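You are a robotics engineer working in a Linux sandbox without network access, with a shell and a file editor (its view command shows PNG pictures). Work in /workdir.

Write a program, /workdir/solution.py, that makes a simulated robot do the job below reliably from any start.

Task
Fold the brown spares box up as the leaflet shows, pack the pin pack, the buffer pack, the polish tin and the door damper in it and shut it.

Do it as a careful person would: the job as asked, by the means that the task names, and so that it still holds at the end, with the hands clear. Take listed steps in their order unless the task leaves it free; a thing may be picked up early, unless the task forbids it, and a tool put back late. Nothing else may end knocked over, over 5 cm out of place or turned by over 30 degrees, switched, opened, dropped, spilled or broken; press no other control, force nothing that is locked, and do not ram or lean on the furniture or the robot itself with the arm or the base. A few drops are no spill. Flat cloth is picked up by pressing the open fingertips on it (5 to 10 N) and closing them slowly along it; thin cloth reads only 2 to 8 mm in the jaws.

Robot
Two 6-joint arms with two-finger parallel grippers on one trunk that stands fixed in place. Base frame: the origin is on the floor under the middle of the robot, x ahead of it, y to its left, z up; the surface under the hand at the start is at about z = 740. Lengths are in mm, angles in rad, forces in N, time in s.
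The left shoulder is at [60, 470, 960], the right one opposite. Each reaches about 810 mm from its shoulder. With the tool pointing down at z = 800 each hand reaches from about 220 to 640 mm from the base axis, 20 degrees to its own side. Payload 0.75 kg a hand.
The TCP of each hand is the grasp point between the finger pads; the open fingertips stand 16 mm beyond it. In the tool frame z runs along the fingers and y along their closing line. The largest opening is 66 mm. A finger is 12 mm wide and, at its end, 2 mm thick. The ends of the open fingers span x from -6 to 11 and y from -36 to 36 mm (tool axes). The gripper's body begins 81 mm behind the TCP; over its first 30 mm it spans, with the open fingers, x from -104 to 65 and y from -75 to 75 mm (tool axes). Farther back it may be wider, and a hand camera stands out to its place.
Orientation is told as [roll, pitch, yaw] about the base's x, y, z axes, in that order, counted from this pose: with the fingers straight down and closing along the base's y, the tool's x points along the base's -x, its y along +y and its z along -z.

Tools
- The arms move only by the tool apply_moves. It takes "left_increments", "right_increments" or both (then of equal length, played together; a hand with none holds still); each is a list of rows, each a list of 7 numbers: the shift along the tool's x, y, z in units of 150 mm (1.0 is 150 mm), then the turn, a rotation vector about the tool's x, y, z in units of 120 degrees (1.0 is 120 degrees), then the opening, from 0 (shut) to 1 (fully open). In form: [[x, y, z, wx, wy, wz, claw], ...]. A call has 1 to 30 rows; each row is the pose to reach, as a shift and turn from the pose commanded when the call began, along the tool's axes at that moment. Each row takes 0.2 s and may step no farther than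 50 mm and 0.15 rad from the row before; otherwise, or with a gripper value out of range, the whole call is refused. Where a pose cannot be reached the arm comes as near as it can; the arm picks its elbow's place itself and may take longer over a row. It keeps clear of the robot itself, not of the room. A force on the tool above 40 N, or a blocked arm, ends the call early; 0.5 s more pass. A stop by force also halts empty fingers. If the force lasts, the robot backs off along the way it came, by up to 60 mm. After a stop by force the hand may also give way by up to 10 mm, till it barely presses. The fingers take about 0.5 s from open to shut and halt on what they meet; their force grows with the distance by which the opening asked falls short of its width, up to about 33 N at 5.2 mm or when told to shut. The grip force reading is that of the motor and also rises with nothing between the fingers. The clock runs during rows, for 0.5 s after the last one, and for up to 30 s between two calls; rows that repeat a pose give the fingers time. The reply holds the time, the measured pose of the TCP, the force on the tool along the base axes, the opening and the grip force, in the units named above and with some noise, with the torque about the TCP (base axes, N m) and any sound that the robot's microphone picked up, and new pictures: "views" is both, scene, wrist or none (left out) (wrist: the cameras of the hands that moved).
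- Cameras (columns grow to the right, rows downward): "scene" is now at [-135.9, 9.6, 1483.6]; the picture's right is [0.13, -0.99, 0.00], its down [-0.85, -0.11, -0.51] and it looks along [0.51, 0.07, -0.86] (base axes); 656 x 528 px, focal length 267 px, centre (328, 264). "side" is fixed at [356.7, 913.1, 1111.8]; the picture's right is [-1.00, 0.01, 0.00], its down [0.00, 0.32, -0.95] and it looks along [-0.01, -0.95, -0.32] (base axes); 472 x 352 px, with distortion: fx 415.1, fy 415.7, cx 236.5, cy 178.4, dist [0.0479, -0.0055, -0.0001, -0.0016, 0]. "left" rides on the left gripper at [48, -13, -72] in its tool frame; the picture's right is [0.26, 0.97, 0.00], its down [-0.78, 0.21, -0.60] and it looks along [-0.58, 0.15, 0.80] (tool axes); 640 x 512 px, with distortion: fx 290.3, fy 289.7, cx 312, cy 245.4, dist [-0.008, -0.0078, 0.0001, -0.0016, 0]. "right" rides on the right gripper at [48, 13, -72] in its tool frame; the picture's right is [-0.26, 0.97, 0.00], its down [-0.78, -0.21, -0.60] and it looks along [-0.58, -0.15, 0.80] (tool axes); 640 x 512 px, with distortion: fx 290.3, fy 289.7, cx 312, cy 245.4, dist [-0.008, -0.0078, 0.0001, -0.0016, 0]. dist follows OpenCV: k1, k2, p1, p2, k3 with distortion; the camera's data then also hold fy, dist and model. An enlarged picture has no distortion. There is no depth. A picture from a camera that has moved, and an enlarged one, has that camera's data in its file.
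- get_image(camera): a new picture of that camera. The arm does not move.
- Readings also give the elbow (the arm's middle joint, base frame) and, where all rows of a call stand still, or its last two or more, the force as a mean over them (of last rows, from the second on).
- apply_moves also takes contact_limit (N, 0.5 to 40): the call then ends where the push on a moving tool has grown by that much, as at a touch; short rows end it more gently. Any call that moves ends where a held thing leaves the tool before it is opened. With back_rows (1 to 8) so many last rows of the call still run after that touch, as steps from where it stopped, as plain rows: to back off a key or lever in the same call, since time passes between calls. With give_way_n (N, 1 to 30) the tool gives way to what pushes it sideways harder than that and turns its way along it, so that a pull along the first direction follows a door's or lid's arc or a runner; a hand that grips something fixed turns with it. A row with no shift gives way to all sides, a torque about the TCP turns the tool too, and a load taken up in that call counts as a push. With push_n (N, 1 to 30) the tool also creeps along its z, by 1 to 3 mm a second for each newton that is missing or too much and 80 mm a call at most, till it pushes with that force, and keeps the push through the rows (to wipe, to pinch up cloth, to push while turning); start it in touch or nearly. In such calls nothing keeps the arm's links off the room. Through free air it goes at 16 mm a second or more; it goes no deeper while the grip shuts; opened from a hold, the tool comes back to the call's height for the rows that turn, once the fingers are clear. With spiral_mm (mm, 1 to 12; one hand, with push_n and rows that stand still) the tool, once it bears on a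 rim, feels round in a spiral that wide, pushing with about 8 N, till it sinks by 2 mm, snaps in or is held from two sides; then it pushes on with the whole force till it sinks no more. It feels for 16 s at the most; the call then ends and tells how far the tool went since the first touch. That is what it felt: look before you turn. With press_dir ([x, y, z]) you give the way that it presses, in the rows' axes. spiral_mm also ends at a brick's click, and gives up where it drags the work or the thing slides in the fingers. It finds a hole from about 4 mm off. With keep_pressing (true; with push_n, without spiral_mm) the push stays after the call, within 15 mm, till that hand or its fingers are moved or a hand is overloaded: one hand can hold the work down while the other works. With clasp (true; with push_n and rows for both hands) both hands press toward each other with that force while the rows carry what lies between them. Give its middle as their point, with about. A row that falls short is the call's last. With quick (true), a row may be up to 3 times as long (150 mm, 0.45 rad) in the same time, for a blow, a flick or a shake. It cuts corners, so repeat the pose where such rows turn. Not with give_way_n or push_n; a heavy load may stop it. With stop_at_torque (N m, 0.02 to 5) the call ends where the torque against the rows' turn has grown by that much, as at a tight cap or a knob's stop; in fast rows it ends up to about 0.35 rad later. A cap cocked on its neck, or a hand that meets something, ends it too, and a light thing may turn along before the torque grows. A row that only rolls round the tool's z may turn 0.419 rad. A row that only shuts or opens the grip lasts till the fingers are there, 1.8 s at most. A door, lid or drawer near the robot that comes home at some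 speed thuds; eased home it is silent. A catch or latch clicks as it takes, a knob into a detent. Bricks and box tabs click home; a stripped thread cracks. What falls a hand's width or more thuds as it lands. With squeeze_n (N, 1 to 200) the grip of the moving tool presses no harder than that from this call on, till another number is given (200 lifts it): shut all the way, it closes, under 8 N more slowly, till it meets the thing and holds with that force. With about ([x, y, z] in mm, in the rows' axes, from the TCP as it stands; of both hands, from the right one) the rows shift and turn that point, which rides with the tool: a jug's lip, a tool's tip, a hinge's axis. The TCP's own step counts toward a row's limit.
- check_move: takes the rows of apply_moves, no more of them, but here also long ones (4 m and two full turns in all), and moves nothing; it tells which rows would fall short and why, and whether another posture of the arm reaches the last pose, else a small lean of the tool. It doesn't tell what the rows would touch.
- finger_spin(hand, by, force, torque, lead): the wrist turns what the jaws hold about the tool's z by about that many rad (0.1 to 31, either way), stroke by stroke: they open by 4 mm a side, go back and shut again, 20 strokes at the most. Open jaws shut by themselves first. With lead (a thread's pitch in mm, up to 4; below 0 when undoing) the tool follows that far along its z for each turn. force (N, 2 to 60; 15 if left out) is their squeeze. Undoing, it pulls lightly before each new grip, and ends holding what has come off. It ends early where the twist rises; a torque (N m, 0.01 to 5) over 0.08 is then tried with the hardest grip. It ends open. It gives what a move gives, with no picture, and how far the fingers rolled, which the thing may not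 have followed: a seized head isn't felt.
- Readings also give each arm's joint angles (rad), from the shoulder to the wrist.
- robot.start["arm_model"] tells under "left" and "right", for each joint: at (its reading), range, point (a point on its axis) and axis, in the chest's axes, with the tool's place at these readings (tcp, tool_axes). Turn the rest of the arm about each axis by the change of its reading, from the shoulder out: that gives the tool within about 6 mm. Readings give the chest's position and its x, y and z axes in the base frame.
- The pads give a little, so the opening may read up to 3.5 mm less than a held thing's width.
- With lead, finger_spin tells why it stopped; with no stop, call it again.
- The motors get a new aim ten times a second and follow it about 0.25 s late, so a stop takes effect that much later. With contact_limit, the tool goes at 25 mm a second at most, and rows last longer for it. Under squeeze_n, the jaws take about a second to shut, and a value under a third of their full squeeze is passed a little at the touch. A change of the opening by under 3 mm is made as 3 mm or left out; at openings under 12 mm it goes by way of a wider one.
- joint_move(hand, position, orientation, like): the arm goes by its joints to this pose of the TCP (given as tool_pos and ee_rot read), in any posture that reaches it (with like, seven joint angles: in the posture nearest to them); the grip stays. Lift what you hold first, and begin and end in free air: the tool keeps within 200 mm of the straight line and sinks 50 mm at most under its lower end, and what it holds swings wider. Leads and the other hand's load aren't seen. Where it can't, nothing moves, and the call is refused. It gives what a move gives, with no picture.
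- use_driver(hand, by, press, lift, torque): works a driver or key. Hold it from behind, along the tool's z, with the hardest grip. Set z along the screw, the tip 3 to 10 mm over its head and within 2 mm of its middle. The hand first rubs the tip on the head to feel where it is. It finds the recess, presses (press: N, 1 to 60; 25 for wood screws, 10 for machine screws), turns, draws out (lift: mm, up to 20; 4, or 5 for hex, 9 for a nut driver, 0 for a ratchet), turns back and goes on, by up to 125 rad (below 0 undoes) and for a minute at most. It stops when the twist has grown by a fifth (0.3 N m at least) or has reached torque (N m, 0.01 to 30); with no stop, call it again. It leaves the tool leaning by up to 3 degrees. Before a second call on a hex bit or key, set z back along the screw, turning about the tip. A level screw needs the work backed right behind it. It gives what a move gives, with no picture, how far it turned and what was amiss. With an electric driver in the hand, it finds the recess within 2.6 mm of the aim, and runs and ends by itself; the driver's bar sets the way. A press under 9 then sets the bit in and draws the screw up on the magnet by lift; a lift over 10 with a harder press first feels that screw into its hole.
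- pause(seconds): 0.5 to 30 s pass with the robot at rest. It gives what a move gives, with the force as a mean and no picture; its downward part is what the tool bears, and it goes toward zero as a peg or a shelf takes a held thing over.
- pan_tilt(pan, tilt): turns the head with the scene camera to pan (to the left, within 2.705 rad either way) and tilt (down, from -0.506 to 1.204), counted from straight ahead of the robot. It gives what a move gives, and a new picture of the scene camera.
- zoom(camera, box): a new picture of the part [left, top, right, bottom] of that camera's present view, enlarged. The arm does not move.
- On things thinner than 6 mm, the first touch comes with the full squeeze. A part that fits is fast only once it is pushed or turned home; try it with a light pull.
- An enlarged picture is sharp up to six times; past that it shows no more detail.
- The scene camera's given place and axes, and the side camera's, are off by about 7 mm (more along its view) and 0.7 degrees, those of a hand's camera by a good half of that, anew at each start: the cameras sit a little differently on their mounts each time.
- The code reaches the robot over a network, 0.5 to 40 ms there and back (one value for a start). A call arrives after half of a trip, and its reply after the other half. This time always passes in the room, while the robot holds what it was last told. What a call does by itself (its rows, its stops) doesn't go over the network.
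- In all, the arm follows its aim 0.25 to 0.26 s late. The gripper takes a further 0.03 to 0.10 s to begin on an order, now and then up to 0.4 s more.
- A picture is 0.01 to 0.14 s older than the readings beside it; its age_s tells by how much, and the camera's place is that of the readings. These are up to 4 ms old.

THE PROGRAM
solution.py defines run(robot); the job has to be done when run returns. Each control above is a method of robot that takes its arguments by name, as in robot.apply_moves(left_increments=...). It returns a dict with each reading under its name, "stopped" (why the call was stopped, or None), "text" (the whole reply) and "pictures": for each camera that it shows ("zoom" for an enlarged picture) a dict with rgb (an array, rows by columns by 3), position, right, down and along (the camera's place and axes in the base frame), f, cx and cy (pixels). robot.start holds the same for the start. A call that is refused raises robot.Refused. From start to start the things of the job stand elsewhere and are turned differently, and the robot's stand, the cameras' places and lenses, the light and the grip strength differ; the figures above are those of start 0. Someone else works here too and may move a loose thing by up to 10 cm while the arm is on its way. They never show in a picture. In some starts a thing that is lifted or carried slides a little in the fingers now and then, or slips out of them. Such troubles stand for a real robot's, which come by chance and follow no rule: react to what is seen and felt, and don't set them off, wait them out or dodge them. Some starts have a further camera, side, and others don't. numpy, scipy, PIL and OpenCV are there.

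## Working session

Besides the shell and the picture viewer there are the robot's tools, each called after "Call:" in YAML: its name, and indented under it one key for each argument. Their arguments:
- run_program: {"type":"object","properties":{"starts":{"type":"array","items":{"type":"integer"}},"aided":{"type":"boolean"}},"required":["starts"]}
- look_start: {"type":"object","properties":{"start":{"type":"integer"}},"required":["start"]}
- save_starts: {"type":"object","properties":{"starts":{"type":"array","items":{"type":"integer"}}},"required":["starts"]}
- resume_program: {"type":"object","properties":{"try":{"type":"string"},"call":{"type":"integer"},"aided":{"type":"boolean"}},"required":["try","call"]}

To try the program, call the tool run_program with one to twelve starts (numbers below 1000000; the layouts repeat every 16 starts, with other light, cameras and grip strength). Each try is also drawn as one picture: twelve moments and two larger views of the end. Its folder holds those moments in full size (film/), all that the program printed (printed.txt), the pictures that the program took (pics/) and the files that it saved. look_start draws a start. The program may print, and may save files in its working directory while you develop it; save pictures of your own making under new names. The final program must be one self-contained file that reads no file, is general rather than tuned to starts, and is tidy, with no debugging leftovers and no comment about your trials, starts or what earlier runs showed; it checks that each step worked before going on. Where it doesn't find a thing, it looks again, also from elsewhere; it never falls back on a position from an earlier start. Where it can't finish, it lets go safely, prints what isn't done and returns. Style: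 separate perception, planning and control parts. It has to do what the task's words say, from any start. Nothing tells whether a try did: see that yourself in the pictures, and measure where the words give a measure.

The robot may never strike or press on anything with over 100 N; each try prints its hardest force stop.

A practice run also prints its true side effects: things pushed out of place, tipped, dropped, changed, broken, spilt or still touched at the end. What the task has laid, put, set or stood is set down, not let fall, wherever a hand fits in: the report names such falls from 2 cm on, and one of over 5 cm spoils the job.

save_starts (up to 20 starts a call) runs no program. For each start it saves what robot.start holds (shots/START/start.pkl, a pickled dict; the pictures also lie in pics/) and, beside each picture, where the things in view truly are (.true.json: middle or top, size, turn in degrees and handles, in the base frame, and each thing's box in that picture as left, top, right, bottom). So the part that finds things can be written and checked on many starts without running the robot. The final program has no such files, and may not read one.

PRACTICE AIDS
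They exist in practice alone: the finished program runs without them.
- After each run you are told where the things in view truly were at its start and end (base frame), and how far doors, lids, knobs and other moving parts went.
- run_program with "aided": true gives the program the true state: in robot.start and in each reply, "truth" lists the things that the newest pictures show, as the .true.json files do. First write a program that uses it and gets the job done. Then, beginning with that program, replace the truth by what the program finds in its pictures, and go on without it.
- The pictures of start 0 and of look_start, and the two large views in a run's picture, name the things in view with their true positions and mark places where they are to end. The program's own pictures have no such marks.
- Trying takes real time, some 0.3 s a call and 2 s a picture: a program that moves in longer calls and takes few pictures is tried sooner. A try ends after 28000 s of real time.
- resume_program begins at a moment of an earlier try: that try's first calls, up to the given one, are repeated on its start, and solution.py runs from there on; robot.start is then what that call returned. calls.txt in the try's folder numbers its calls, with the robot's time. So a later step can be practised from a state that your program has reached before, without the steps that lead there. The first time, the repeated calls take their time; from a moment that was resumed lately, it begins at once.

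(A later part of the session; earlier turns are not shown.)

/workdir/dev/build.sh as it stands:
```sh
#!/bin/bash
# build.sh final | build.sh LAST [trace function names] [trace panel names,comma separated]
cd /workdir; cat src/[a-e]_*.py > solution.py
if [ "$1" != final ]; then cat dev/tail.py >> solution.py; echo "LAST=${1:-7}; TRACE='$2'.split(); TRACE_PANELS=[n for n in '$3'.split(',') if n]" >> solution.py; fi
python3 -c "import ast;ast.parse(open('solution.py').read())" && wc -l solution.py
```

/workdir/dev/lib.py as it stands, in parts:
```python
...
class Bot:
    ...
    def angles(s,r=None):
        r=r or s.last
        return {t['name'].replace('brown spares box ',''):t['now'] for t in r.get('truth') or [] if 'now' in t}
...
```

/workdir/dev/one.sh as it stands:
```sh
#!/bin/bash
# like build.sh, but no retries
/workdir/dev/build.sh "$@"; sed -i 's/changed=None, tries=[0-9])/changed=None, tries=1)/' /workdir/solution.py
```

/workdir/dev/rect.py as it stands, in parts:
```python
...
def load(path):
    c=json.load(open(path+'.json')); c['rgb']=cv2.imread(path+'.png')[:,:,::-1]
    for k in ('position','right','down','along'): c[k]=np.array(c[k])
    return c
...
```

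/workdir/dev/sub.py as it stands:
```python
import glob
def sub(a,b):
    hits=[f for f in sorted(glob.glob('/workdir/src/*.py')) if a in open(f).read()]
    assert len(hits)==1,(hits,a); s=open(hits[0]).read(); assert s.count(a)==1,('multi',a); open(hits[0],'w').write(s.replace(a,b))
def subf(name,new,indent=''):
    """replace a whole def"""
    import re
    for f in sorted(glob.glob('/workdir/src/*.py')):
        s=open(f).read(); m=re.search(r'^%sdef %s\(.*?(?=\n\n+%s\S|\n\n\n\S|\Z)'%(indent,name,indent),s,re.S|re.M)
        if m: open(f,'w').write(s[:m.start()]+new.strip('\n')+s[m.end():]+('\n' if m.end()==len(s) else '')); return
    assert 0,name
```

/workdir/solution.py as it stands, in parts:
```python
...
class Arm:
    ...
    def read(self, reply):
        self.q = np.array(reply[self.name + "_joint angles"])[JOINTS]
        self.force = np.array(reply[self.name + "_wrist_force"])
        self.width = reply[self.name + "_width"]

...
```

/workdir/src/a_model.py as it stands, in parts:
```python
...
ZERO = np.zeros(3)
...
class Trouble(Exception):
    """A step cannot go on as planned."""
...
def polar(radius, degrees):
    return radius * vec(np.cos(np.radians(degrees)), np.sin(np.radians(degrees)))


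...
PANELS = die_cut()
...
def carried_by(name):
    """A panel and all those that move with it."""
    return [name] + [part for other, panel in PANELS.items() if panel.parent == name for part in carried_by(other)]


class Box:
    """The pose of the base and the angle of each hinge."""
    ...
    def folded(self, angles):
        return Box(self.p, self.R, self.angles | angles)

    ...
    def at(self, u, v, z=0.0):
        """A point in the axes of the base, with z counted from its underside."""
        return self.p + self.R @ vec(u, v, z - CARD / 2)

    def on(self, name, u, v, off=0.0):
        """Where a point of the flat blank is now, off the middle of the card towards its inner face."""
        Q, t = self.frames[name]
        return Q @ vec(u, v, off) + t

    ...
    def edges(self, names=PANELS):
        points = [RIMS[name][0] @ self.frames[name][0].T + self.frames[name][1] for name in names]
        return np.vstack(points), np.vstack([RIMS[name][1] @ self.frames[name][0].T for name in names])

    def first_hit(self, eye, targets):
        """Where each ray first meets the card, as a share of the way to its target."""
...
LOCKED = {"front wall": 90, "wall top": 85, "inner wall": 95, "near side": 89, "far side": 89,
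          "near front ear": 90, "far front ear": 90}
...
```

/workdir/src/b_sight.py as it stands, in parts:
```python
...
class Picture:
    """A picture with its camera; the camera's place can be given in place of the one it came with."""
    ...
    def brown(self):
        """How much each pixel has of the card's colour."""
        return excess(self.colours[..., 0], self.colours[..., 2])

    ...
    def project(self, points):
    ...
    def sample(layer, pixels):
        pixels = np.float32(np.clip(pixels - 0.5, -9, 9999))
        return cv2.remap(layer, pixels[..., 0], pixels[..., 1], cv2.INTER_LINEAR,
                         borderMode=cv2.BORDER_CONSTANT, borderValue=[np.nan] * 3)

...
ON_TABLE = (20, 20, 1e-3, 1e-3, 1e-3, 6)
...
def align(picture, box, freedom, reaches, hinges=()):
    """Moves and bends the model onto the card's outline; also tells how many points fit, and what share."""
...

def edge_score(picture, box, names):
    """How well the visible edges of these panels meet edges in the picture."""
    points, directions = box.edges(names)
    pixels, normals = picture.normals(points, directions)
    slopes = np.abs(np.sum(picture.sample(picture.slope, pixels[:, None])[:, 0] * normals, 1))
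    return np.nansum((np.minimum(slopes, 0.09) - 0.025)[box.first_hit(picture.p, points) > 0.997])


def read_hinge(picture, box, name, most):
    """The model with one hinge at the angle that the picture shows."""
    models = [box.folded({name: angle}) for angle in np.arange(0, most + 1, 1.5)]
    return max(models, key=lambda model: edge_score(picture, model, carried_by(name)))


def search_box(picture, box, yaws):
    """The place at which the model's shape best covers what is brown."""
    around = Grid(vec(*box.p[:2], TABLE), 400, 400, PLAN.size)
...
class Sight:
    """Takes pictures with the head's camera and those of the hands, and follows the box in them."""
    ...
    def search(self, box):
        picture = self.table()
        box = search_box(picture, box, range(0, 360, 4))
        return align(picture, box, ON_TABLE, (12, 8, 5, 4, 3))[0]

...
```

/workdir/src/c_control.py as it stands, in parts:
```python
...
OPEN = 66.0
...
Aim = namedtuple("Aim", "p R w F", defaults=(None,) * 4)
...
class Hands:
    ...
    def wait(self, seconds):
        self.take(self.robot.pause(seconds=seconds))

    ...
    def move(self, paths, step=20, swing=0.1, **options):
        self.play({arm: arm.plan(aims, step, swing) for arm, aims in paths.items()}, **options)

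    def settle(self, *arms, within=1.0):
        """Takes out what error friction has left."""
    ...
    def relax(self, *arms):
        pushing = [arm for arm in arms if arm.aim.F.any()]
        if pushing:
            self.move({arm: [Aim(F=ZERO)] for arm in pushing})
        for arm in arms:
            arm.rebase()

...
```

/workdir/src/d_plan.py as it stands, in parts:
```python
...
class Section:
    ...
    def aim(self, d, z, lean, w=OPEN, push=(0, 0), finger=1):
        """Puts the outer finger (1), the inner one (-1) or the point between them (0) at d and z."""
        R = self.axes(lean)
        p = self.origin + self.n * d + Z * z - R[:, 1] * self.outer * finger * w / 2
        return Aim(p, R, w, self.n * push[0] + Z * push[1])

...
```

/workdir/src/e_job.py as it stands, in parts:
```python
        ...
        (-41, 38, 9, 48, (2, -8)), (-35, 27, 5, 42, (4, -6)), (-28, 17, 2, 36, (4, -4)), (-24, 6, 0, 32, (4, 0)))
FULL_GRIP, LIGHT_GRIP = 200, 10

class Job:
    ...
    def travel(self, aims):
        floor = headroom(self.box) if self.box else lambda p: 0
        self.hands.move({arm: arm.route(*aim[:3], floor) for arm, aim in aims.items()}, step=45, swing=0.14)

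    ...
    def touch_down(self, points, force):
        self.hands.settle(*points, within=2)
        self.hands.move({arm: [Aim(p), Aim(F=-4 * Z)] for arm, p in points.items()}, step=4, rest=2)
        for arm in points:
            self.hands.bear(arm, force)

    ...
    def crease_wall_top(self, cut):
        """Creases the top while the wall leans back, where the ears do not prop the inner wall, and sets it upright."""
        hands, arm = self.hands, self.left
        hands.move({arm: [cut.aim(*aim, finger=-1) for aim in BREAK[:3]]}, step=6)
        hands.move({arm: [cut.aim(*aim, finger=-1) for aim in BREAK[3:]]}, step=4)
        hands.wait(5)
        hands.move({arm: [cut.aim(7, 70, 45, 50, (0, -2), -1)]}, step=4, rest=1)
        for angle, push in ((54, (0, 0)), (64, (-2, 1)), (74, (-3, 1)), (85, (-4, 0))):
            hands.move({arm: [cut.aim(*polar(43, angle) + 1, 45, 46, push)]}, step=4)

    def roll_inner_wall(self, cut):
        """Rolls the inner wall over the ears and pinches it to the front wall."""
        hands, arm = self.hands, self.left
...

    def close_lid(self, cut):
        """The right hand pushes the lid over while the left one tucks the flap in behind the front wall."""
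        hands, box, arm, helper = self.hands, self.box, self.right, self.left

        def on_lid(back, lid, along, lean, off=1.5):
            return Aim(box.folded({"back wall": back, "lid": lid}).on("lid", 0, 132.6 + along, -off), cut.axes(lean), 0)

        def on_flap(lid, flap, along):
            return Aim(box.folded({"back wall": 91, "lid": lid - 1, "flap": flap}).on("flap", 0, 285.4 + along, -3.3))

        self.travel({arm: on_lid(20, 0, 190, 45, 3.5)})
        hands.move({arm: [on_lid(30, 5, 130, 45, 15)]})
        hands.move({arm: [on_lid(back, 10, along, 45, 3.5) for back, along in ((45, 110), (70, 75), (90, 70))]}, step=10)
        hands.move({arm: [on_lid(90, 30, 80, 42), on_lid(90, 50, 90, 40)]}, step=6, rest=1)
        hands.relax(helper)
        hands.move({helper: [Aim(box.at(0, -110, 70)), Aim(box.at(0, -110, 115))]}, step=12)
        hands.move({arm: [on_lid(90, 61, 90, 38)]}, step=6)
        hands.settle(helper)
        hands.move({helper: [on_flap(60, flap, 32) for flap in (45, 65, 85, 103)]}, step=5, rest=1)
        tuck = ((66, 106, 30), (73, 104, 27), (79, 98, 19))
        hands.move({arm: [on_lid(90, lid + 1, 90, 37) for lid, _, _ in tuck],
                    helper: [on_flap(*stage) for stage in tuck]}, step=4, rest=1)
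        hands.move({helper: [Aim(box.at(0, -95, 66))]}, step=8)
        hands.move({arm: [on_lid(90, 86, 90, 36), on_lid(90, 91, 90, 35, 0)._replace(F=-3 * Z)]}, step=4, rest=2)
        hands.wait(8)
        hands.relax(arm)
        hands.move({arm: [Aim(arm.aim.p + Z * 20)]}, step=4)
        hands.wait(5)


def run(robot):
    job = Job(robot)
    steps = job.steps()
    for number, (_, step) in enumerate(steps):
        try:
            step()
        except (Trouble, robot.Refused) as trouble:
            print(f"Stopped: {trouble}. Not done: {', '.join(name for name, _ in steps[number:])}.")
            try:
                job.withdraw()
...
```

Call:
resume_program:
  try: "057_start0"
  call: 518
  aided: true

```text
start 0: the program ran to its end; ended at 1041 s after 169 calls; force stops 0; side effects: none; picture: runs/060_start0/film.png
truly, at the start (base frame, mm): brown spares box middle [424.0, -42.0, 741.0], turned -151.0 degrees; pin pack middle [620.0, 323.0, 750.0], turned -163.0 degrees; brown spares box inside top [425.0, -44.0, 743.0], turned -151.0 degrees; buffer pack middle [471.0, 300.0, 749.0], turned -161.0 degrees; polish tin middle [359.0, 349.0, 749.0], turned -180.0 degrees; door damper middle [298.0, 216.0, 748.0], turned -108.0 degrees; brown spares box right front ear middle [265.0, -7.0, 741.0], turned to -0.0 degrees (shut 90.0, open 0.0); brown spares box front wall middle [373.0, 52.0, 741.0], turned to -0.0 degrees (shut 90.0, open 0.0); brown spares box wall top middle [359.0, 77.0, 741.0], turned to -0.0 degrees (shut 90.0, open 0.0); brown spares box right side middle [317.0, -101.0, 741.0], turned to 0.0 degrees (shut 90.0, open 0.0); brown spares box inner wall middle [345.0, 102.0, 741.0], turned to -0.0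 degrees (shut 90.0, open 0.0); brown spares box right back ear middle [368.0, -195.0, 741.0], turned to 0.0 degrees (shut 90.0, open 0.0); brown spares box left front ear middle [480.0, 111.0, 741.0], turned to -0.0 degrees (shut 90.0, open 0.0); brown spares box back wall middle [476.0, -136.0, 741.0], turned to -0.0 degrees (shut 90.0, open 0.0); brown spares box left side middle [531.0, 16.0, 741.0], turned to 0.0 degrees (shut 90.0, open 0.0); brown spares box left back ear middle [582.0, -77.0, 741.0], turned to 0.0 degrees (shut 90.0, open 0.0)
truly, at the end (base frame, mm): brown spares box middle [393.0, 125.0, 741.0], turned 180.0 degrees; pin pack middle [430.0, 146.0, 753.0], turned -91.0 degrees; brown spares box inside top [393.0, 123.0, 743.0], turned 180.0 degrees; buffer pack middle [358.0, 149.0, 752.0], turned -91.0 degrees; polish tin middle [432.0, 81.0, 752.0], turned 102.0 degrees; door damper middle [354.0, 89.0, 751.0], turned -179.0 degrees; brown spares box wall top middle [393.0, 204.0, 793.0], turned to 82.7 degrees (shut 90.0, open 0.0); brown spares box front wall middle [393.0, 207.0, 767.0], turned to 89.5 degrees (shut 90.0, open 0.0); brown spares box inner wall middle [393.0, 200.0, 768.0], turned to 96.5 degrees (shut 90.0, open 0.0); brown spares box lid flap middle [391.0, -170.0, 770.0], turned to 58.2 degrees (shut 90.0, open 0.0); brown spares box right side middle [296.0, 126.0, 767.0], turned to 88.9 degrees (shut 90.0, open 0.0)
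truly, parts that move: brown spares box right front ear turns from 90 (shut) to 0 (open) degrees: -0 at the start, -0 to -0 on the way, -0 at the end; brown spares box front wall turns from 90 (shut) to 0 (open) degrees: -0 at the start, -0 to 89.6 on the way, 89.5 at the end; brown spares box wall top turns from 90 (shut) to 0 (open) degrees: -0 at the start, -0 to 83.7 on the way, 82.7 at the end; brown spares box right side turns from 90 (shut) to 0 (open) degrees: 0 at the start, 0 to 88.9 on the way, 88.9 at the end; brown spares box inner wall turns from 90 (shut) to 0 (open) degrees: -0 at the start, -0 to 97.3 on the way, 96.5 at the end; brown spares box right back ear turns from 90 (shut) to 0 (open) degrees: 0 at the start, 0 to 90 on the way, 90 at the end; brown spares box left front ear turns from 90 (shut) to 0 (open) degrees: -0 at the start, -0 to -0 on the way, -0 at the end; brown spares box back wall turns from 90 (shut) to 0 (open) degrees: -0 at the start, -0 to 31.5 on the way, 0.5 at the end
592 catch_edg:1405 nwg 0 fwg 0 fl 58 | r(-102 224 3) F(-20 -3 1) w66 l(41 203 4) F(12 -5 23) w0 | 380 126 -179
      #594 raise_pan:1425 nwg 0 fwg 36 fl 58 | r(-95 225 28) F(-14 0 1) w66 | 381 125 -179
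      #597 raise_pan:1428 nwg 0 fwg 14 fl 58 | r(-108 226 13) F(-1 -1 1) w66 | 381 125 -179
      #603 catch_edg:1402 nwg 0 fwg 14 fl 58 | r(-108 225 2) F(7 4 10) w66 | 381 125 -179
      #607 catch_edg:1405 nwg 0 fwg 15 fl 58 | r(-100 224 3) F(-16 0 0) w66 l(40 202 3) F(12 -3 20) w0 | 381 126 -179
      #609 raise_pan:1431 nwg 0 fwg 80 fl 58 | r(-68 223 34) F(-8 -4 -3) w66 | 381 126 -179
      #611 crease:1444 nwg 0 fwg 127 fl 58 | r(-50 224 31) F(-8 -4 -1) w51 l(39 203 3) F(6 -4 23) w0 | 381 126 -179
      #613 crease:1452 nwg 0 fwg 156 fl 58 | r(-45 223 19) F(-4 0 9) w32 l(39 202 3) F(7 -7 23) w0 | 381 126 -179
      #615 crease:1452 nwg 0 fwg 172 fl 58 | r(-44 225 8) F(-5 0 20) w31 l(39 202 3) F(5 -6 21) w0 | 381 126 -179
      #618 crease:1456 nwg 0 fwg 102 fl 58 | r(-93 225 31) F(6 5 0) w32 l(39 203 3) F(1 -2 23) w0 | 381 126 -179
   #624 see (383,124,181) err(2,0,-0) fl 58 nbe 90 fbe 93 fwg 129
   mark 625 near
   #625 tow (383,124,181)->(396,125)
      #652 raise_pan:1423 nwg 0 fwg 102 fl 58 | r(107 223 16) F(0 0 1) w66 | 393 125 180
      #657 catch_edg:1402 nwg 0 fwg 102 fl 58 | r(107 226 2) F(1 2 14) w66 | 393 125 180
      #660 catch_edg:1405 nwg 0 fwg 102 fl 58 | r(102 225 2) F(19 4 8) w66 l(-41 203 3) F(-7 -3 18) w0 | 392 125 180
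      #662 raise_pan:1425 nwg 33 fwg 102 fl 58 | r(96 225 26) F(17 4 2) w66 | 392 125 180
      #665 raise_pan:1428 nwg 12 fwg 102 fl 58 | r(107 225 15) F(2 3 1) w66 | 393 125 180
      #667 catch_edg:1402 nwg 12 fwg 102 fl 58 | r(106 223 3) F(1 5 7) w66 | 393 125 180
      #669 catch_edg:1405 nwg 12 fwg 102 fl 58 | r(100 223 3) F(20 4 6) w66 l(-41 203 4) F(-8 -1 17) w0 | 393 125 180
      #671 raise_pan:1431 nwg 80 fwg 102 fl 58 | r(68 226 38) F(5 2 0) w66 | 393 125 180
      #673 crease:1444 nwg 118 fwg 102 fl 58 | r(52 226 35) F(5 1 2) w51 l(-42 204 4) F(-7 0 21) w0 | 393 125 180
      #675 crease:1452 nwg 144 fwg 102 fl 58 | r(46 227 26) F(0 1 5) w32 l(-41 203 4) F(-2 -4 18) w0 | 393 125 180
      #677 crease:1452 nwg 170 fwg 102 fl 58 | r(41 228 9) F(0 1 5) w32 l(-41 203 3) F(-6 1 19) w0 | 393 125 180
      #680 crease:1456 nwg 102 fwg 102 fl 58 | r(93 223 33) F(-1 -4 -1) w32 l(-42 203 4) F(-4 2 18) w0 | 393 125 180
   #686 see (394,123,179) err(1,-1,-1) fl 58 nbe 90 nwg 60 fbe 93 fwg 129
FAILED 6 it did not work
```

```bash
cd /workdir
cat > dev/ld.py <<'E'
import glob,pickle,sys
src=''.join(open(f).read() for f in sorted(glob.glob('/workdir/src/[a-e]_*.py'))); exec(compile(src,'solution.py','exec'))
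np.set_printoptions(precision=1,suppress=True,linewidth=200)
E
python3 - <<'E'
exec(open('dev/ld.py').read())
f=sorted(glob.glob('runs/060_start0/follow*.pkl')); print(f)
pic,place,b,ch,truth=pickle.load(open(f[-1],'rb')); print(ch,b[2])
cv2.imwrite('/tmp/a.png',cv2.resize(pic['rgb'][...,::-1],None,fx=1.5,fy=1.5))
E
ls runs/*/follow*.pkl | wc -l
```

```text
['runs/060_start0/follow0530.pkl', 'runs/060_start0/follow0572.pkl', 'runs/060_start0/follow0624.pkl', 'runs/060_start0/follow0637.pkl', 'runs/060_start0/follow0686.pkl']
{'back wall': 60, 'lid': 40, 'near wing': 135} {'base': 0.0, 'front wall': 90, 'wall top': 85, 'inner wall': 95, 'back wall': 0, 'lid': 0, 'flap': np.float64(57.895940046314465), 'near side': 89, 'near front ear': 90, 'near back ear': np.float64(90.0), 'near wing': 0.0, 'near tab': 0.0, 'far side': 89, 'far front ear': 90, 'far back ear': np.float64(92.54493537975873), 'far wing': np.float64(128.9580501282263), 'far tab': 0.0}
37
```

View /tmp/a.png

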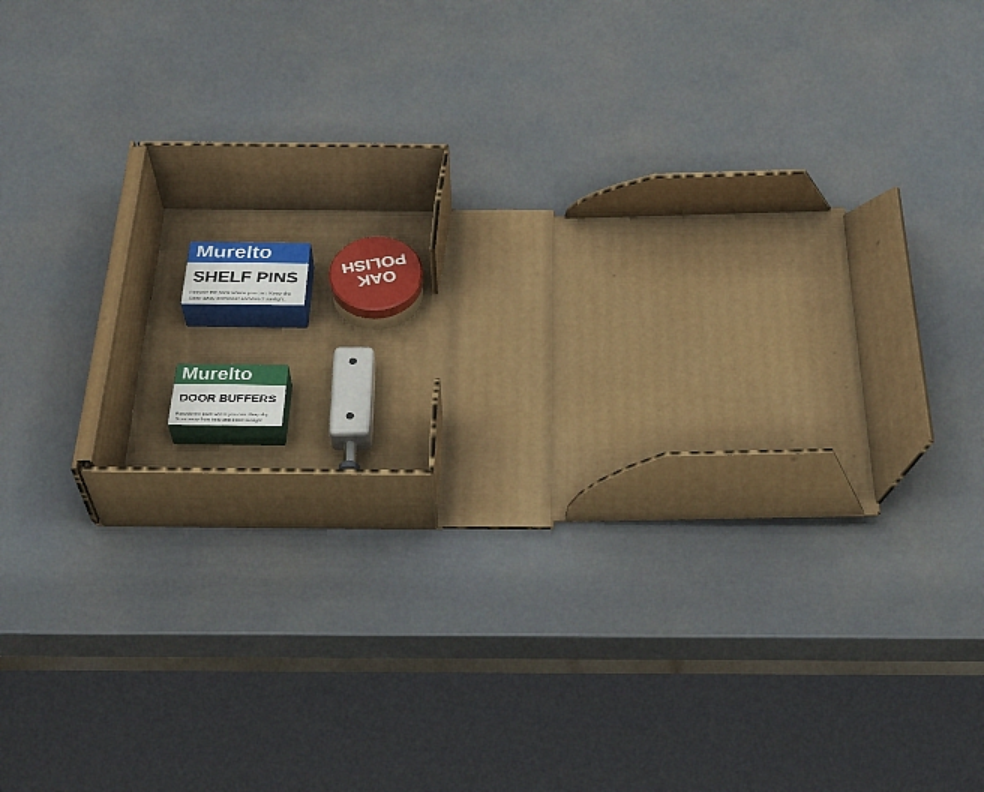

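```bash
cd /workdir; cat > dev/tf.py <<'E'
exec(open('/workdir/dev/ld.py').read())
import time
def follow(picture,box,changed):
    s=Sight.__new__(Sight); s.close_up=lambda *a:picture
    def no(b): raise Trouble('lost')
    s.search=no
    return s.follow(box,changed)
bad=0;n=0;t0=time.time()
for f in sorted(sum([glob.glob(f'/workdir/runs/{a}*/follow*.pkl') for a in sys.argv[1:] or ['']],[])):
    pic,place,b,ch,truth=pickle.load(open(f,'rb'))
    if not ch: continue
    ang=dict(b[2])
    if ang['inner wall']>85 and abs(truth.get('inner wall',{}).get('now',95)-95)<8: ang|=LOCKED
    for k in ang:
        if k not in ch and k in truth and 'now' in truth[k] and abs(truth[k]['now']-ang[k])>12: ang[k]=truth[k]['now']
    box=Box(b[0],b[1],ang); n+=1
    try: r=follow(Picture(pic,place),box,ch)
    except Trouble: print(f[14:],'LOST'); continue
    e=['%s %.0f/%.0f'%(k,r.angles[k],truth[k]['now']) for k in r.angles if k in truth and 'now' in truth[k] and abs(r.angles[k]-truth[k]['now'])>6]
    if e: print(f[14:-4],*e); bad+=1
print(n,'pictures',bad,'off','%.1fs each'%((time.time()-t0)/n))
E
python3 dev/tf.py
PYTHONPATH=dev python3 - <<'E'
from sub import *
subf('edge_score','''def edge_score(picture, box, names, unexplained):
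    """How well the visible edges of these panels meet those edges in the picture that are yet to be explained."""
    points, directions = box.edges(names)
    pixels, normals = picture.normals(points, directions)
    slopes = np.abs(np.sum(picture.sample(picture.slope, pixels[:, None])[:, 0] * normals, 1))
    scores = (np.minimum(slopes, 0.09) - 0.025) * picture.sample(unexplained, pixels[:, None])[:, 0]
    return np.nansum(scores[box.first_hit(picture.p, points) > 0.997])
''','')
subf('read_hinge','''def read_hinge(picture, box, name, most):
    """The model with one hinge at the angle that the picture shows."""
    moving, unexplained = carried_by(name), np.ones(picture.brown.shape, np.float32)
    for x, y in picture.project(box.edges([other for other in PANELS if other not in moving])[0]):
        cv2.circle(unexplained, (int(x), int(y)), 4, 0, -1)
    models = [box.folded({name: angle}) for angle in np.arange(0, most + 1, 1.5)]
    return max(models, key=lambda model: edge_score(picture, model, moving, unexplained))
''','')
E
python3 dev/tf.py
```

```text
046_start0/follow0153 far back ear 0/-9
046_start0/follow0204 far back ear 0/-9
046_start0/follow0222 far back ear 0/-9
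046_start0/follow0239 far back ear 0/-9
056_start0/follow0412 back wall 40/33 lid 0/10
22 pictures 5 off 0.5s each
046_start0/follow0153 far back ear 0/-9
046_start0/follow0204 far back ear 0/-9
046_start0/follow0222 far back ear 0/-9
046_start0/follow0239 far back ear 0/-9
056_start0/follow0412 back wall 40/33 lid 0/10
22 pictures 5 off 0.5s each
```

```bash
cd /workdir; cat > /tmp/t.py <<'E'
exec(open('/workdir/dev/ld.py').read())
for f in ['059_start0/follow0605','059_start0/follow0647','060_start0/follow0624','060_start0/follow0686']:
    pic,place,b,ch,truth=pickle.load(open('/workdir/runs/'+f+'.pkl','rb'))
    P=Picture(pic,place); box=Box(b[0],b[1],b[2]|LOCKED); name=list(ch)[-1]
    if name=='near wing': box=box.folded({'far wing':102})
    seen=align(P,box,ON_TABLE,(24,16,10,6,4,3))[0]
    moving, un = carried_by(name), np.ones(P.brown.shape, np.float32)
    for x, y in P.project(seen.edges([o for o in PANELS if o not in moving])[0]): cv2.circle(un, (int(x), int(y)), 4, 0, -1)
    sc=np.array([edge_score(P,seen.folded({name:a}),moving,un) for a in np.arange(0,136,1.5)])
    print(f,name,seen.p-box.p,seen.yaw-box.yaw,sc.argmax()*1.5,list(truth)); print(np.int32(sc*10)[::2])
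E
python3 /tmp/t.py
```

```text
059_start0/follow0605 far wing [ 4.2 -0.4  0. ] 0.33707971917527857 96.0 ['brown spares box', 'pin pack', 'inside', 'buffer pack', 'polish tin', 'door damper', 'wall top', 'front wall', 'inner wall', 'flap', 'near side', 'far side']
[ -6  -6  -7  -6  -6  -7 -14 -14 -14 -14 -13 -13 -13 -12 -13 -13 -13 -13 -13 -13 -13 -13 -13 -13 -13 -12 -12 -10  -9  -7  -1  14  28  18   5  -3  -8  -9  -5   0   5   6   4   0   0  -4]
059_start0/follow0647 near wing [-0.2 -3.  -0. ] 0.037341546011958826 109.5 ['brown spares box', 'pin pack', 'inside', 'buffer pack', 'polish tin', 'door damper', 'wall top', 'front wall', 'inner wall', 'flap', 'near side']
[-17 -17 -17 -17 -17 -16 -16 -16 -16 -16 -16 -15 -15 -14 -13 -11 -10  -5   2   2   0   6   3  -3  -7 -10 -11 -12 -12 -13 -13 -13 -11  -9  -3  10  25  28  20   3  -2  -4  -5  -5  -6  -6]
060_start0/follow0624 far wing [ 1.4 -1.   0. ] 0.4076025260243057 97.5 ['brown spares box', 'pin pack', 'inside', 'buffer pack', 'polish tin', 'door damper', 'wall top', 'front wall', 'inner wall', 'flap', 'near side', 'far side']
[ -6  -7  -6  -6  -7  -7 -14 -13 -13 -13 -13 -13 -13 -13 -12 -12 -12 -12 -13 -13 -12 -12 -12 -12 -12 -11 -11 -10 -10  -8  -2  14  28  18   6  -3  -8  -9  -6  -2   6   6   4   0   0  -3]
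060_start0/follow0686 near wing [-0.2 -1.4  0. ] -0.11269711368990443 108.0 ['brown spares box', 'pin pack', 'inside', 'buffer pack', 'polish tin', 'door damper', 'wall top', 'front wall', 'inner wall', 'flap', 'near side']
[-18 -18 -18 -17 -17 -16 -17 -17 -16 -16 -16 -16 -15 -15 -14 -13 -11  -5   2   0   0   3   0  -7 -10 -13 -12 -13 -14 -14 -14 -14 -11  -8   2  11  35  23   8  -3  -4  -5  -6  -7  -8  -8]
```

```bash
cd /workdir; grep mark runs/060_start0/printed.txt; python3 - <<'E'
import pickle,glob
for f in glob.glob('/workdir/state/0_*.pkl'):
    d=pickle.load(open(f,'rb'))
    if d['box'][2]['far wing']>120: d['box'][2]['far wing']=101.; pickle.dump(d,open(f,'wb')); print(f)
E
dev/one.sh 7 "raise_lid swing_up close_lid" "back wall,lid,flap,near wing,far wing"
```

```text
   mark 519
   mark 573 far
   mark 625 near
/workdir/state/0_948.9.pkl
1846 solution.py
```

Call:
resume_program:
  try: "060_start0"
  call: 625
  aided: true

```text
start 0: the program ran to its end; ended at 1142 s after 115 calls; force stops 0; side effects: none; picture: runs/061_start0/film.png
truly, at the start (base frame, mm): brown spares box middle [424.0, -42.0, 741.0], turned -151.0 degrees; pin pack middle [620.0, 323.0, 750.0], turned -163.0 degrees; brown spares box inside top [425.0, -44.0, 743.0], turned -151.0 degrees; buffer pack middle [471.0, 300.0, 749.0], turned -161.0 degrees; polish tin middle [359.0, 349.0, 749.0], turned -180.0 degrees; door damper middle [298.0, 216.0, 748.0], turned -108.0 degrees; brown spares box right front ear middle [265.0, -7.0, 741.0], turned to -0.0 degrees (shut 90.0, open 0.0); brown spares box front wall middle [373.0, 52.0, 741.0], turned to -0.0 degrees (shut 90.0, open 0.0); brown spares box wall top middle [359.0, 77.0, 741.0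], turned to -0.0 degrees (shut 90.0, open 0.0); brown spares box right side middle [317.0, -101.0, 741.0], turned to 0.0 degrees (shut 90.0, open 0.0); brown spares box inner wall middle [345.0, 102.0, 741.0], turned to -0.0 degrees (shut 90.0, open 0.0); brown spares box right back ear middle [368.0, -195.0, 741.0], turned to 0.0 degrees (shut 90.0, open 0.0); brown spares box left front ear middle [480.0, 111.0, 741.0], turned to -0.0 degrees (shut 90.0, open 0.0); brown spares box back wall middle [476.0, -136.0, 741.0], turned to -0.0 degrees (shut 90.0, open 0.0); brown spares box left side middle [531.0, 16.0, 741.0], turned to 0.0 degrees (shut 90.0, open 0.0); brown spares box left back ear middle [582.0, -77.0, 741.0], turned to 0.0 degrees (shut 90.0, open 0.0)
truly, at the end (base frame, mm): brown spares box middle [387.0, 47.0, 741.0], turned -180.0 degrees; pin pack middle [425.0, 71.0, 753.0], turned -90.0 degrees; brown spares box inside top [387.0, 46.0, 743.0], turned -180.0 degrees; buffer pack middle [352.0, 72.0, 752.0], turned -90.0 degrees; polish tin middle [427.0, 5.0, 752.0], turned 103.0 degrees; door damper middle [348.0, 13.0, 751.0], turned -179.0 degrees; brown spares box wall top middle [387.0, 126.0, 793.0], turned to 82.2 degrees (shut 90.0, open 0.0); brown spares box front wall middle [387.0, 129.0, 767.0], turned to 89.5 degrees (shut 90.0, open 0.0); brown spares box inner wall middle [387.0, 122.0, 768.0], turned to 97.0 degrees (shut 90.0, open 0.0)
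truly, parts that move: brown spares box right front ear turns from 90 (shut) to 0 (open) degrees: -0 at the start, -0 to 89.6 on the way, 89.6 at the end; brown spares box front wall turns from 90 (shut) to 0 (open) degrees: -0 at the start, -0 to 89.8 on the way, 89.5 at the end; brown spares box wall top turns from 90 (shut) to 0 (open) degrees: -0 at the start, -0 to 83.7 on the way, 82.2 at the end; brown spares box right side turns from 90 (shut) to 0 (open) degrees: 0 at the start, 0 to 89.1 on the way, 89.1 at the end; brown spares box inner wall turns from 90 (shut) to 0 (open) degrees: -0 at the start, -0 to 98.1 on the way, 97 at the end; brown spares box right back ear turns from 90 (shut) to 0 (open) degrees: 0 at the start, 0 to 92.8 on the way, 90.4 at the end; brown spares box left front ear turns from 90 (shut) to 0 (open) degrees: -0 at the start, -0 to -0 on the way, -0 at the end; brown spares box back wall turns from 90 (shut) to 0 (open) degrees: -0 at the start, -0 to 90.7 on the way, 83.3 at the end
STEP 6 fold the flap and the wings in call 625 t 949
   mark 626 near
   #626 tow (383,124,181)->(396,125)
   #672 see (393,121,179) err(1,-1,-1) fl 58 nbe 90 nwg 107 fbe 93 fwg 101
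STEP 7 shut the lid call 673 t 1040
   mark 674
   #674 tow (393,121,179)->(385,45)
      #694 raise_lid:1695 li 4 fl 58 nwg 102 fwg 102 | r(-1 291 33) F(1 2 1) w50 | 384 47 -180
      #698 raise_lid:1697 li 4 fl 68 nwg 102 fwg 102 | r(1 290 31) F(3 0 1) w2 | 384 46 -180
      #700 raise_lid:1700 li 7 fl 70 nwg 102 fwg 102 | r(1 272 87) F(3 2 0) w2 | 384 46 -180
      #702 raise_lid:1701 li 7 fl 58 nwg 102 fwg 102 | r(0 272 88) F(3 2 0) w50 | 384 46 -180
      #704 raise_lid:1702 li 6 fl 58 nwg 102 fwg 102 | r(-1 291 32) F(0 -1 0) w66 | 384 46 -180
      #707 swing_up:1600 BW 40 li 11 fl 58 nwg 102 fwg 102 | r(0 164 137) F(0 0 -3) w66 | 384 46 -180
      #709 swing_up:1603 BW 91 li 14 fl 55 nwg 102 fwg 102 | r(-1 23 166) F(5 13 4) w66 | 384 46 -180
      #711 swing_up:1605 li 7 fl 56 fwg 102 | r(-1 293 187) F(-2 0 -1) w66 | 384 46 -180
      #714 close_lid:1717 BW 38 li 7 fl 56 nwg 102 fwg 102 | r(0 242 88) F(3 1 1) w0 | 384 46 -180
      #716 close_lid:1718 BW 88 li 14 fl 56 nwg 102 fwg 102 | r(-1 73 121) F(3 4 1) w0 | 384 46 -180
      #718 close_lid:1719 BW 91 li 49 fl 56 nwg 102 fwg 102 | r(-1 15 111) F(2 6 1) w0 | 384 46 -180
      #721 close_lid:1721 BW 91 li 48 fl 56 nwg 102 fwg 102 | l(1 -110 114) F(0 0 -2) w0 | 384 48 -180
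      #723 close_lid:1722 BW 91 li 58 fl 56 nwg 102 fwg 102 | r(-1 3 98) F(3 4 2) w0 | 384 50 180
      #725 close_lid:1724 BW 86 li 66 fl 91 nwg 102 fwg 102 | l(0 -65 99) F(4 -4 2) w0 | 385 47 180
      #727 close_lid:1726 BW 90 li 73 fl 88 nwg 102 fwg 102 | r(-2 -8 80) F(7 11 11) w0 l(-3 -75 64) F(0 -5 5) w0 | 386 44 -180
      #729 close_lid:1728 BW 90 li 78 fl 59 nwg 102 fwg 102 | l(1 -94 65) F(-3 2 -2) w0 | 387 45 -180
      #731 close_lid:1729 BW 90 li 87 fl 25 nwg 102 fwg 102 | r(-2 -9 57) F(5 8 10) w0 | 387 46 -180
      #735 close_lid:1732 BW 88 li 81 fl 44 nwg 102 fwg 102 | r(-1 -12 80) F(-2 -3 -1) w0 | 387 47 -180
   #739 see (388,46,180) err(1,0,-0) BW 28 li 80 fl 92 nbe 90 nwg 109 fbe 90 fwg 98
FAILED 7 it did not work
```

```bash
cd /workdir
PYTHONPATH=dev python3 - <<'E'
from sub import *
sub('''        hands.move({helper: [on_flap(60, flap, 32) for flap in (45, 65, 85, 103)]}, step=5, rest=1)
        tuck = ((66, 106, 30), (73, 104, 27), (79, 98, 19))
        hands.move({arm: [on_lid(90, lid + 1, 90, 37) for lid, _, _ in tuck],
                    helper: [on_flap(*stage) for stage in tuck]}, step=4, rest=1)
        hands.move({helper: [Aim(box.at(0, -95, 66))]}, step=8)
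''','''        hands.move({helper: [on_flap(60, flap, 33) for flap in (45, 65, 85, 103)]}, step=5, rest=1)
        for lid, v, z in TUCK:
            hands.move({arm: [on_lid(90, lid, 90, 37)], helper: [Aim(box.at(0, v, z), F=box.V * 3)]}, step=4)
        hands.move({helper: [Aim(box.at(0, -95, 68), F=ZERO)]}, step=8)
''')
sub('''FULL_GRIP, LIGHT_GRIP''','''# The lid's angle, and v and z of the finger that keeps the flap in, while the flap passes the front wall.
TUCK = ((66, -63, 86), (70, -63, 77), (74, -63, 69), (78, -65, 62), (81, -69, 60))
FULL_GRIP, LIGHT_GRIP''')
sub('''        hands.wait(5)


def run''','''        hands.wait(5)
        hands.move({arm: [Aim()]})
        hands.wait(30)
        hands.move({arm: [Aim()]})


def run''')
E
dev/one.sh 7 "close_lid" "back wall,lid,flap"
```

```text
1850 solution.py
```

Call:
resume_program:
  try: "061_start0"
  call: 674
  aided: true

```text
start 0: the program ran to its end; ended at 1189 s after 86 calls; force stops 0; side effects: none; picture: runs/062_start0/film.png
truly, at the start (base frame, mm): brown spares box middle [424.0, -42.0, 741.0], turned -151.0 degrees; pin pack middle [620.0, 323.0, 750.0], turned -163.0 degrees; brown spares box inside top [425.0, -44.0, 743.0], turned -151.0 degrees; buffer pack middle [471.0, 300.0, 749.0], turned -161.0 degrees; polish tin middle [359.0, 349.0, 749.0], turned -180.0 degrees; door damper middle [298.0, 216.0, 748.0], turned -108.0 degrees; brown spares box right front ear middle [265.0, -7.0, 741.0], turned to -0.0 degrees (shut 90.0, open 0.0); brown spares box front wall middle [373.0, 52.0, 741.0], turned to -0.0 degrees (shut 90.0, open 0.0); brown spares box wall top middle [359.0, 77.0, 741.0], turned to -0.0 degrees (shut 90.0, open 0.0); brown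 spares box right side middle [317.0, -101.0, 741.0], turned to 0.0 degrees (shut 90.0, open 0.0); brown spares box inner wall middle [345.0, 102.0, 741.0], turned to -0.0 degrees (shut 90.0, open 0.0); brown spares box right back ear middle [368.0, -195.0, 741.0], turned to 0.0 degrees (shut 90.0, open 0.0); brown spares box left front ear middle [480.0, 111.0, 741.0], turned to -0.0 degrees (shut 90.0, open 0.0); brown spares box back wall middle [476.0, -136.0, 741.0], turned to -0.0 degrees (shut 90.0, open 0.0); brown spares box left side middle [531.0, 16.0, 741.0], turned to 0.0 degrees (shut 90.0, open 0.0); brown spares box left back ear middle [582.0, -77.0, 741.0], turned to 0.0 degrees (shut 90.0, open 0.0)
truly, at the end (base frame, mm): brown spares box middle [383.0, 27.0, 741.0], turned -179.0 degrees; pin pack middle [420.0, 53.0, 753.0], turned -89.0 degrees; brown spares box inside top [383.0, 25.0, 743.0], turned -179.0 degrees; buffer pack middle [348.0, 53.0, 752.0], turned -89.0 degrees; polish tin middle [424.0, -13.0, 752.0], turned 103.0 degrees; door damper middle [345.0, -6.0, 751.0], turned -178.0 degrees; brown spares box wall top middle [382.0, 105.0, 793.0], turned to 82.1 degrees (shut 90.0, open 0.0); brown spares box lid middle [385.0, -68.0, 856.0], turned to 53.1 degrees (shut 90.0, open 0.0); brown spares box front wall middle [382.0, 108.0, 767.0], turned to 89.5 degrees (shut 90.0, open 0.0); brown spares box lid flap middle [384.0, -34.0, 945.0], turned to 29.7 degrees (shut 90.0, open 0.0); brown spares box inner wall middle [382.0, 101.0, 768.0], turned to 97.0 degrees (shut 90.0, open 0.0)
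truly, parts that move: brown spares box right front ear turns from 90 (shut) to 0 (open) degrees: -0 at the start, -0 to -0 on the way, -0 at the end; brown spares box front wall turns from 90 (shut) to 0 (open) degrees: -0 at the start, -0 to 90.4 on the way, 89.5 at the end; brown spares box wall top turns from 90 (shut) to 0 (open) degrees: -0 at the start, -0 to 83.2 on the way, 82.1 at the end; brown spares box right side turns from 90 (shut) to 0 (open) degrees: 0 at the start, 0 to 89.1 on the way, 89.1 at the end; brown spares box inner wall turns from 90 (shut) to 0 (open) degrees: -0 at the start, -0 to 98 on the way, 97 at the end; brown spares box right back ear turns from 90 (shut) to 0 (open) degrees: 0 at the start, 0 to 92.9 on the way, 92.9 at the end; brown spares box left front ear turns from 90 (shut) to 0 (open) degrees: -0 at the start, -0 to -0 on the way, -0 at the end; brown spares box back wall turns from 90 (shut) to 0 (open) degrees: -0 at the start, -0 to 90.7 on the way, 84.2 at the end
STEP 7 shut the lid call 674 t 1041
   mark 675
   #675 tow (393,121,179)->(385,45)
      #713 close_lid:1719 BW 38 li 7 fl 55 | r(0 242 89) F(3 0 1) w0 | 383 43 -179
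      #715 close_lid:1720 BW 88 li 14 fl 55 | r(-2 74 121) F(1 3 0) w0 | 383 43 -179
      #717 close_lid:1721 BW 91 li 50 fl 55 | r(-2 15 109) F(2 7 1) w0 | 383 43 -179
      #720 close_lid:1723 BW 91 li 49 fl 55 | l(1 -110 113) F(0 0 -3) w0 | 383 44 -180
      #722 close_lid:1724 BW 91 li 60 fl 55 | r(0 4 97) F(4 4 1) w0 | 383 45 -180
      #727 close_lid:1726 BW 85 li 68 fl 86 | l(-1 -65 98) F(3 -4 1) w0 | 383 43 -179
      #729 close_lid:1728 BW 86 li 74 fl 84 | r(0 1 88) F(2 4 0) w0 l(0 -60 88) F(0 -1 2) w0 | 383 36 -179
      #731 close_lid:1728 BW 86 li 77 fl 82 | r(-1 -2 83) F(3 5 1) w0 l(0 -60 79) F(0 -2 3) w0 | 383 32 -179
      #733 close_lid:1728 BW 86 li 81 fl 71 | r(-2 -4 78) F(2 4 2) w0 l(0 -59 70) F(0 -2 3) w0 | 383 27 -179
      #735 close_lid:1728 BW 87 li 83 fl 64 | r(-1 -5 72) F(2 4 2) w0 l(0 -61 64) F(0 0 1) w0 | 383 26 -179
      #737 close_lid:1728 BW 88 li 84 fl 59 | r(-1 -6 68) F(3 3 1) w0 l(0 -64 62) F(0 0 1) w0 | 383 26 -179
      #739 close_lid:1729 BW 88 li 84 fl 58 | l(0 -94 67) F(-2 2 -2) w0 | 383 26 -179
      #741 close_lid:1730 BW 90 li 87 fl 18 | r(-1 -10 58) F(3 6 10) w0 | 383 26 -179
      #745 close_lid:1733 BW 89 li 79 fl 29 | r(0 -11 77) F(-1 0 -2) w0 | 383 27 -179
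      #748 close_lid:1735 BW 87 li 82 fl 29 | r(-1 -11 77) F(0 -1 1) w0 | 383 27 -179
      #751 close_lid:1737 BW 87 li 81 fl 30 | r(-2 -10 78) F(0 0 -2) w0 | 383 27 -179
   #759 TROUBLE the box is not to be seen @ follow:596
FAILED 7 the box is not to be seen
```

```bash
cd /workdir
PYTHONPATH=dev python3 - <<'E'
from sub import *
subf('close_lid','''    def close_lid(self, cut):
        """The right hand spans the lid's hinge and bends the lid down, while the left one tucks the flap in."""
        hands, box, arm, helper = self.hands, self.box, self.right, self.left

        def on_lid(back, lid, along, off, w=0):
            return cut.aim(*(polar(51, back) + polar(along, back + lid) + polar(off, back + lid - 90)), 45, w, finger=-1)

        def astride(lid, push):
            return cut.aim(1.4, 41, 99 - lid, push=push)

        def on_flap(flap):
            return Aim(box.folded({"back wall": 90, "lid": 60, "flap": flap}).on("flap", 0, 318.4, -3.3))

        self.travel({arm: on_lid(20, 0, 190, 3.5)})
        hands.move({arm: [on_lid(30, 5, 130, 15)]})
        hands.move({arm: [on_lid(back, 10, along, 3.5) for back, along in ((45, 110), (70, 75), (90, 66))]}, step=10)
        hands.move({arm: [on_lid(90, 25, 64, 3, OPEN), on_lid(90, 45, 61, 2, OPEN), astride(55, (-2, -2))]}, step=6)
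        hands.relax(helper)
        hands.move({helper: [Aim(box.at(0, -110, 70)), Aim(box.at(0, -110, 115))]}, step=12)
        hands.move({arm: [astride(60, (-3, -3))]}, step=6)
        hands.settle(helper)
        hands.move({helper: [on_flap(flap) for flap in (45, 65, 85)]}, step=5)
        hands.move({helper: [on_flap(103)._replace(F=box.V * 3)], arm: [astride(60, (-7, -3))]}, step=5, rest=1)
        for lid, v, z in TUCK:
            hands.move({arm: [astride(lid, (-7, -3))], helper: [Aim(box.at(0, v, z))]}, step=4)
        hands.move({helper: [Aim(box.at(0, -95, 68), F=ZERO)], arm: [astride(83, (-3, -5))]}, step=8)
        hands.move({helper: [Aim(box.at(0, -95, 100)), Aim(box.at(0, -55, 95))], arm: [astride(88, (-3, -6))]}, step=8)
        hands.move({helper: [Aim(box.at(0, -55, 62))], arm: [astride(91, (-3, -3))]}, step=6)
        self.touch_down({helper: box.at(0, -55, 54)}, 10)
        hands.wait(8)
        hands.relax(arm)
        hands.move({arm: [cut.aim(10, 50, 8), cut.aim(10, 80, 8)]}, step=6)
        hands.relax(helper)
        hands.move({helper: [Aim(helper.aim.p + Z * 25)]}, step=4)
        hands.wait(5)
        hands.move({arm: [Aim()]})
        hands.wait(30)
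        hands.move({arm: [Aim()]})
''','    ')
E
dev/one.sh 7 "close_lid" "back wall,lid,flap"
```

```text
1858 solution.py
```

Call:
resume_program:
  try: "061_start0"
  call: 674
  aided: true

```text
start 0: the program ran to its end; ended at 1190 s after 83 calls; force stops 0; side effects: none; picture: runs/063_start0/film.png
truly, at the start (base frame, mm): brown spares box middle [424.0, -42.0, 741.0], turned -151.0 degrees; pin pack middle [620.0, 323.0, 750.0], turned -163.0 degrees; brown spares box inside top [425.0, -44.0, 743.0], turned -151.0 degrees; buffer pack middle [471.0, 300.0, 749.0], turned -161.0 degrees; polish tin middle [359.0, 349.0, 749.0], turned -180.0 degrees; door damper middle [298.0, 216.0, 748.0], turned -108.0 degrees; brown spares box right front ear middle [265.0, -7.0, 741.0], turned to -0.0 degrees (shut 90.0, open 0.0); brown spares box front wall middle [373.0, 52.0, 741.0], turned to -0.0 degrees (shut 90.0, open 0.0); brown spares box wall top middle [359.0, 77.0, 741.0], turned to -0.0 degrees (shut 90.0, open 0.0); brown spares box right side middle [317.0, -101.0, 741.0], turned to 0.0 degrees (shut 90.0, open 0.0); brown spares box inner wall middle [345.0, 102.0, 741.0], turned to -0.0 degrees (shut 90.0, open 0.0); brown spares box right back ear middle [368.0, -195.0, 741.0], turned to 0.0 degrees (shut 90.0, open 0.0); brown spares box left front ear middle [480.0, 111.0, 741.0], turned to -0.0 degrees (shut 90.0, open 0.0); brown spares box back wall middle [476.0, -136.0, 741.0], turned to -0.0 degrees (shut 90.0, open 0.0); brown spares box left side middle [531.0, 16.0, 741.0], turned to 0.0 degrees (shut 90.0, open 0.0); brown spares box left back ear middle [582.0, -77.0, 741.0], turned to 0.0 degrees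 (shut 90.0, open 0.0)
truly, at the end (base frame, mm): brown spares box middle [384.0, 49.0, 741.0], turned -180.0 degrees; pin pack middle [422.0, 70.0, 753.0], turned -90.0 degrees; brown spares box inside top [384.0, 47.0, 743.0], turned -180.0 degrees; buffer pack middle [349.0, 72.0, 752.0], turned -91.0 degrees; polish tin middle [424.0, 5.0, 752.0], turned 102.0 degrees; door damper middle [346.0, 13.0, 751.0], turned -179.0 degrees; brown spares box wall top middle [384.0, 128.0, 793.0], turned to 81.8 degrees (shut 90.0, open 0.0); brown spares box front wall middle [384.0, 131.0, 767.0], turned to 89.5 degrees (shut 90.0, open 0.0); brown spares box inner wall middle [384.0, 124.0, 768.0], turned to 97.3 degrees (shut 90.0, open 0.0); brown spares box lid flap middle [384.0, 119.0, 765.0], turned to 85.3 degrees (shut 90.0, open 0.0)
truly, parts that move: brown spares box right front ear turns from 90 (shut) to 0 (open) degrees: -0 at the start, -0 to -0 on the way, -0 at the end; brown spares box front wall turns from 90 (shut) to 0 (open) degrees: -0 at the start, -0 to 89.8 on the way, 89.5 at the end; brown spares box wall top turns from 90 (shut) to 0 (open) degrees: -0 at the start, -0 to 82.2 on the way, 81.8 at the end; brown spares box right side turns from 90 (shut) to 0 (open) degrees: 0 at the start, 0 to 88.9 on the way, 88.8 at the end; brown spares box inner wall turns from 90 (shut) to 0 (open) degrees: -0 at the start, -0 to 98.3 on the way, 97.3 at the end; brown spares box right back ear turns from 90 (shut) to 0 (open) degrees: 0 at the start, 0 to 90.7 on the way, 89.6 at the end; brown spares box left front ear turns from 90 (shut) to 0 (open) degrees: -0 at the start, -0 to -0 on the way, -0 at the end; brown spares box back wall turns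 from 90 (shut) to 0 (open) degrees: -0 at the start, -0 to 90.7 on the way, 87.7 at the end
STEP 7 shut the lid call 674 t 1041
   mark 675
   #675 tow (393,121,179)->(385,45)
      #706 close_lid:1722 BW 38 li 7 fl 56 | r(0 241 89) F(3 2 1) w0 | 384 44 -180
      #708 close_lid:1723 BW 87 li 13 fl 56 | r(-2 74 116) F(3 3 1) w0 | 384 44 -180
      #710 close_lid:1724 BW 90 li 51 fl 56 | r(-1 59 67) F(1 3 4) w66 | 384 44 -180
      #713 close_lid:1726 BW 90 li 52 fl 56 | l(1 -109 114) F(0 0 -3) w0 | 384 44 -180
      #715 close_lid:1727 BW 90 li 59 fl 56 | r(-1 57 61) F(0 3 4) w66 | 384 45 -180
      #720 close_lid:1729 BW 90 li 60 fl 84 | l(0 -72 105) F(3 -4 1) w0 | 384 45 -180
      #722 close_lid:1730 BW 90 li 60 fl 109 | l(0 -62 100) F(3 -5 3) w0 r(0 54 61) F(0 5 3) w66 | 384 47 -180
      #724 close_lid:1732 BW 90 li 65 fl 117 | r(1 53 60) F(1 6 2) w66 l(0 -61 87) F(-1 -3 2) w0 | 383 47 -180
      #726 close_lid:1732 BW 90 li 68 fl 121 | r(1 51 58) F(2 6 3) w66 l(0 -61 78) F(0 -3 1) w0 | 383 47 -180
      #728 close_lid:1732 BW 89 li 74 fl 119 | r(2 51 56) F(4 10 4) w66 l(0 -63 68) F(1 -7 2) w0 | 383 47 -180
      #730 close_lid:1732 BW 90 li 75 fl 116 | r(0 50 55) F(4 10 6) w66 l(-1 -66 60) F(0 -5 1) w0 | 384 48 180
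      #732 close_lid:1732 BW 90 li 76 fl 115 | r(1 47 56) F(5 9 6) w66 l(-1 -68 58) F(-2 -2 0) w0 | 385 49 -180
      #734 close_lid:1733 BW 87 li 88 fl 90 | l(0 -93 68) F(-4 2 -4) w0 r(1 50 48) F(0 1 3) w66 | 384 49 -180
      #736 close_lid:1734 BW 88 li 94 fl 86 | l(0 -56 93) F(2 -2 0) w0 r(1 50 44) F(1 4 6) w66 | 384 49 -180
      #738 close_lid:1735 BW 88 li 94 fl 86 | l(0 -54 61) F(0 0 1) w0 r(0 49 46) F(2 5 5) w66 | 384 49 -180
      #744 close_lid:1739 BW 88 li 94 fl 86 | r(0 59 86) F(0 0 -3) w66 | 384 49 -180
      #747 close_lid:1741 BW 88 li 94 fl 85 | l(0 -56 73) F(0 1 -2) w0 | 384 49 -180
      #750 close_lid:1743 BW 88 li 94 fl 85 | r(0 59 84) F(0 -1 3) w66 | 384 49 -180
      #753 close_lid:1745 BW 88 li 94 fl 85 | r(0 59 87) F(0 0 -2) w66 | 384 49 -180
   #756 see (385,47,180) err(1,-1,-0) BW 87 li 93 fl 86 nbe 90 nwg 109 fbe 90 fwg 99
END call 757 t 1190
```

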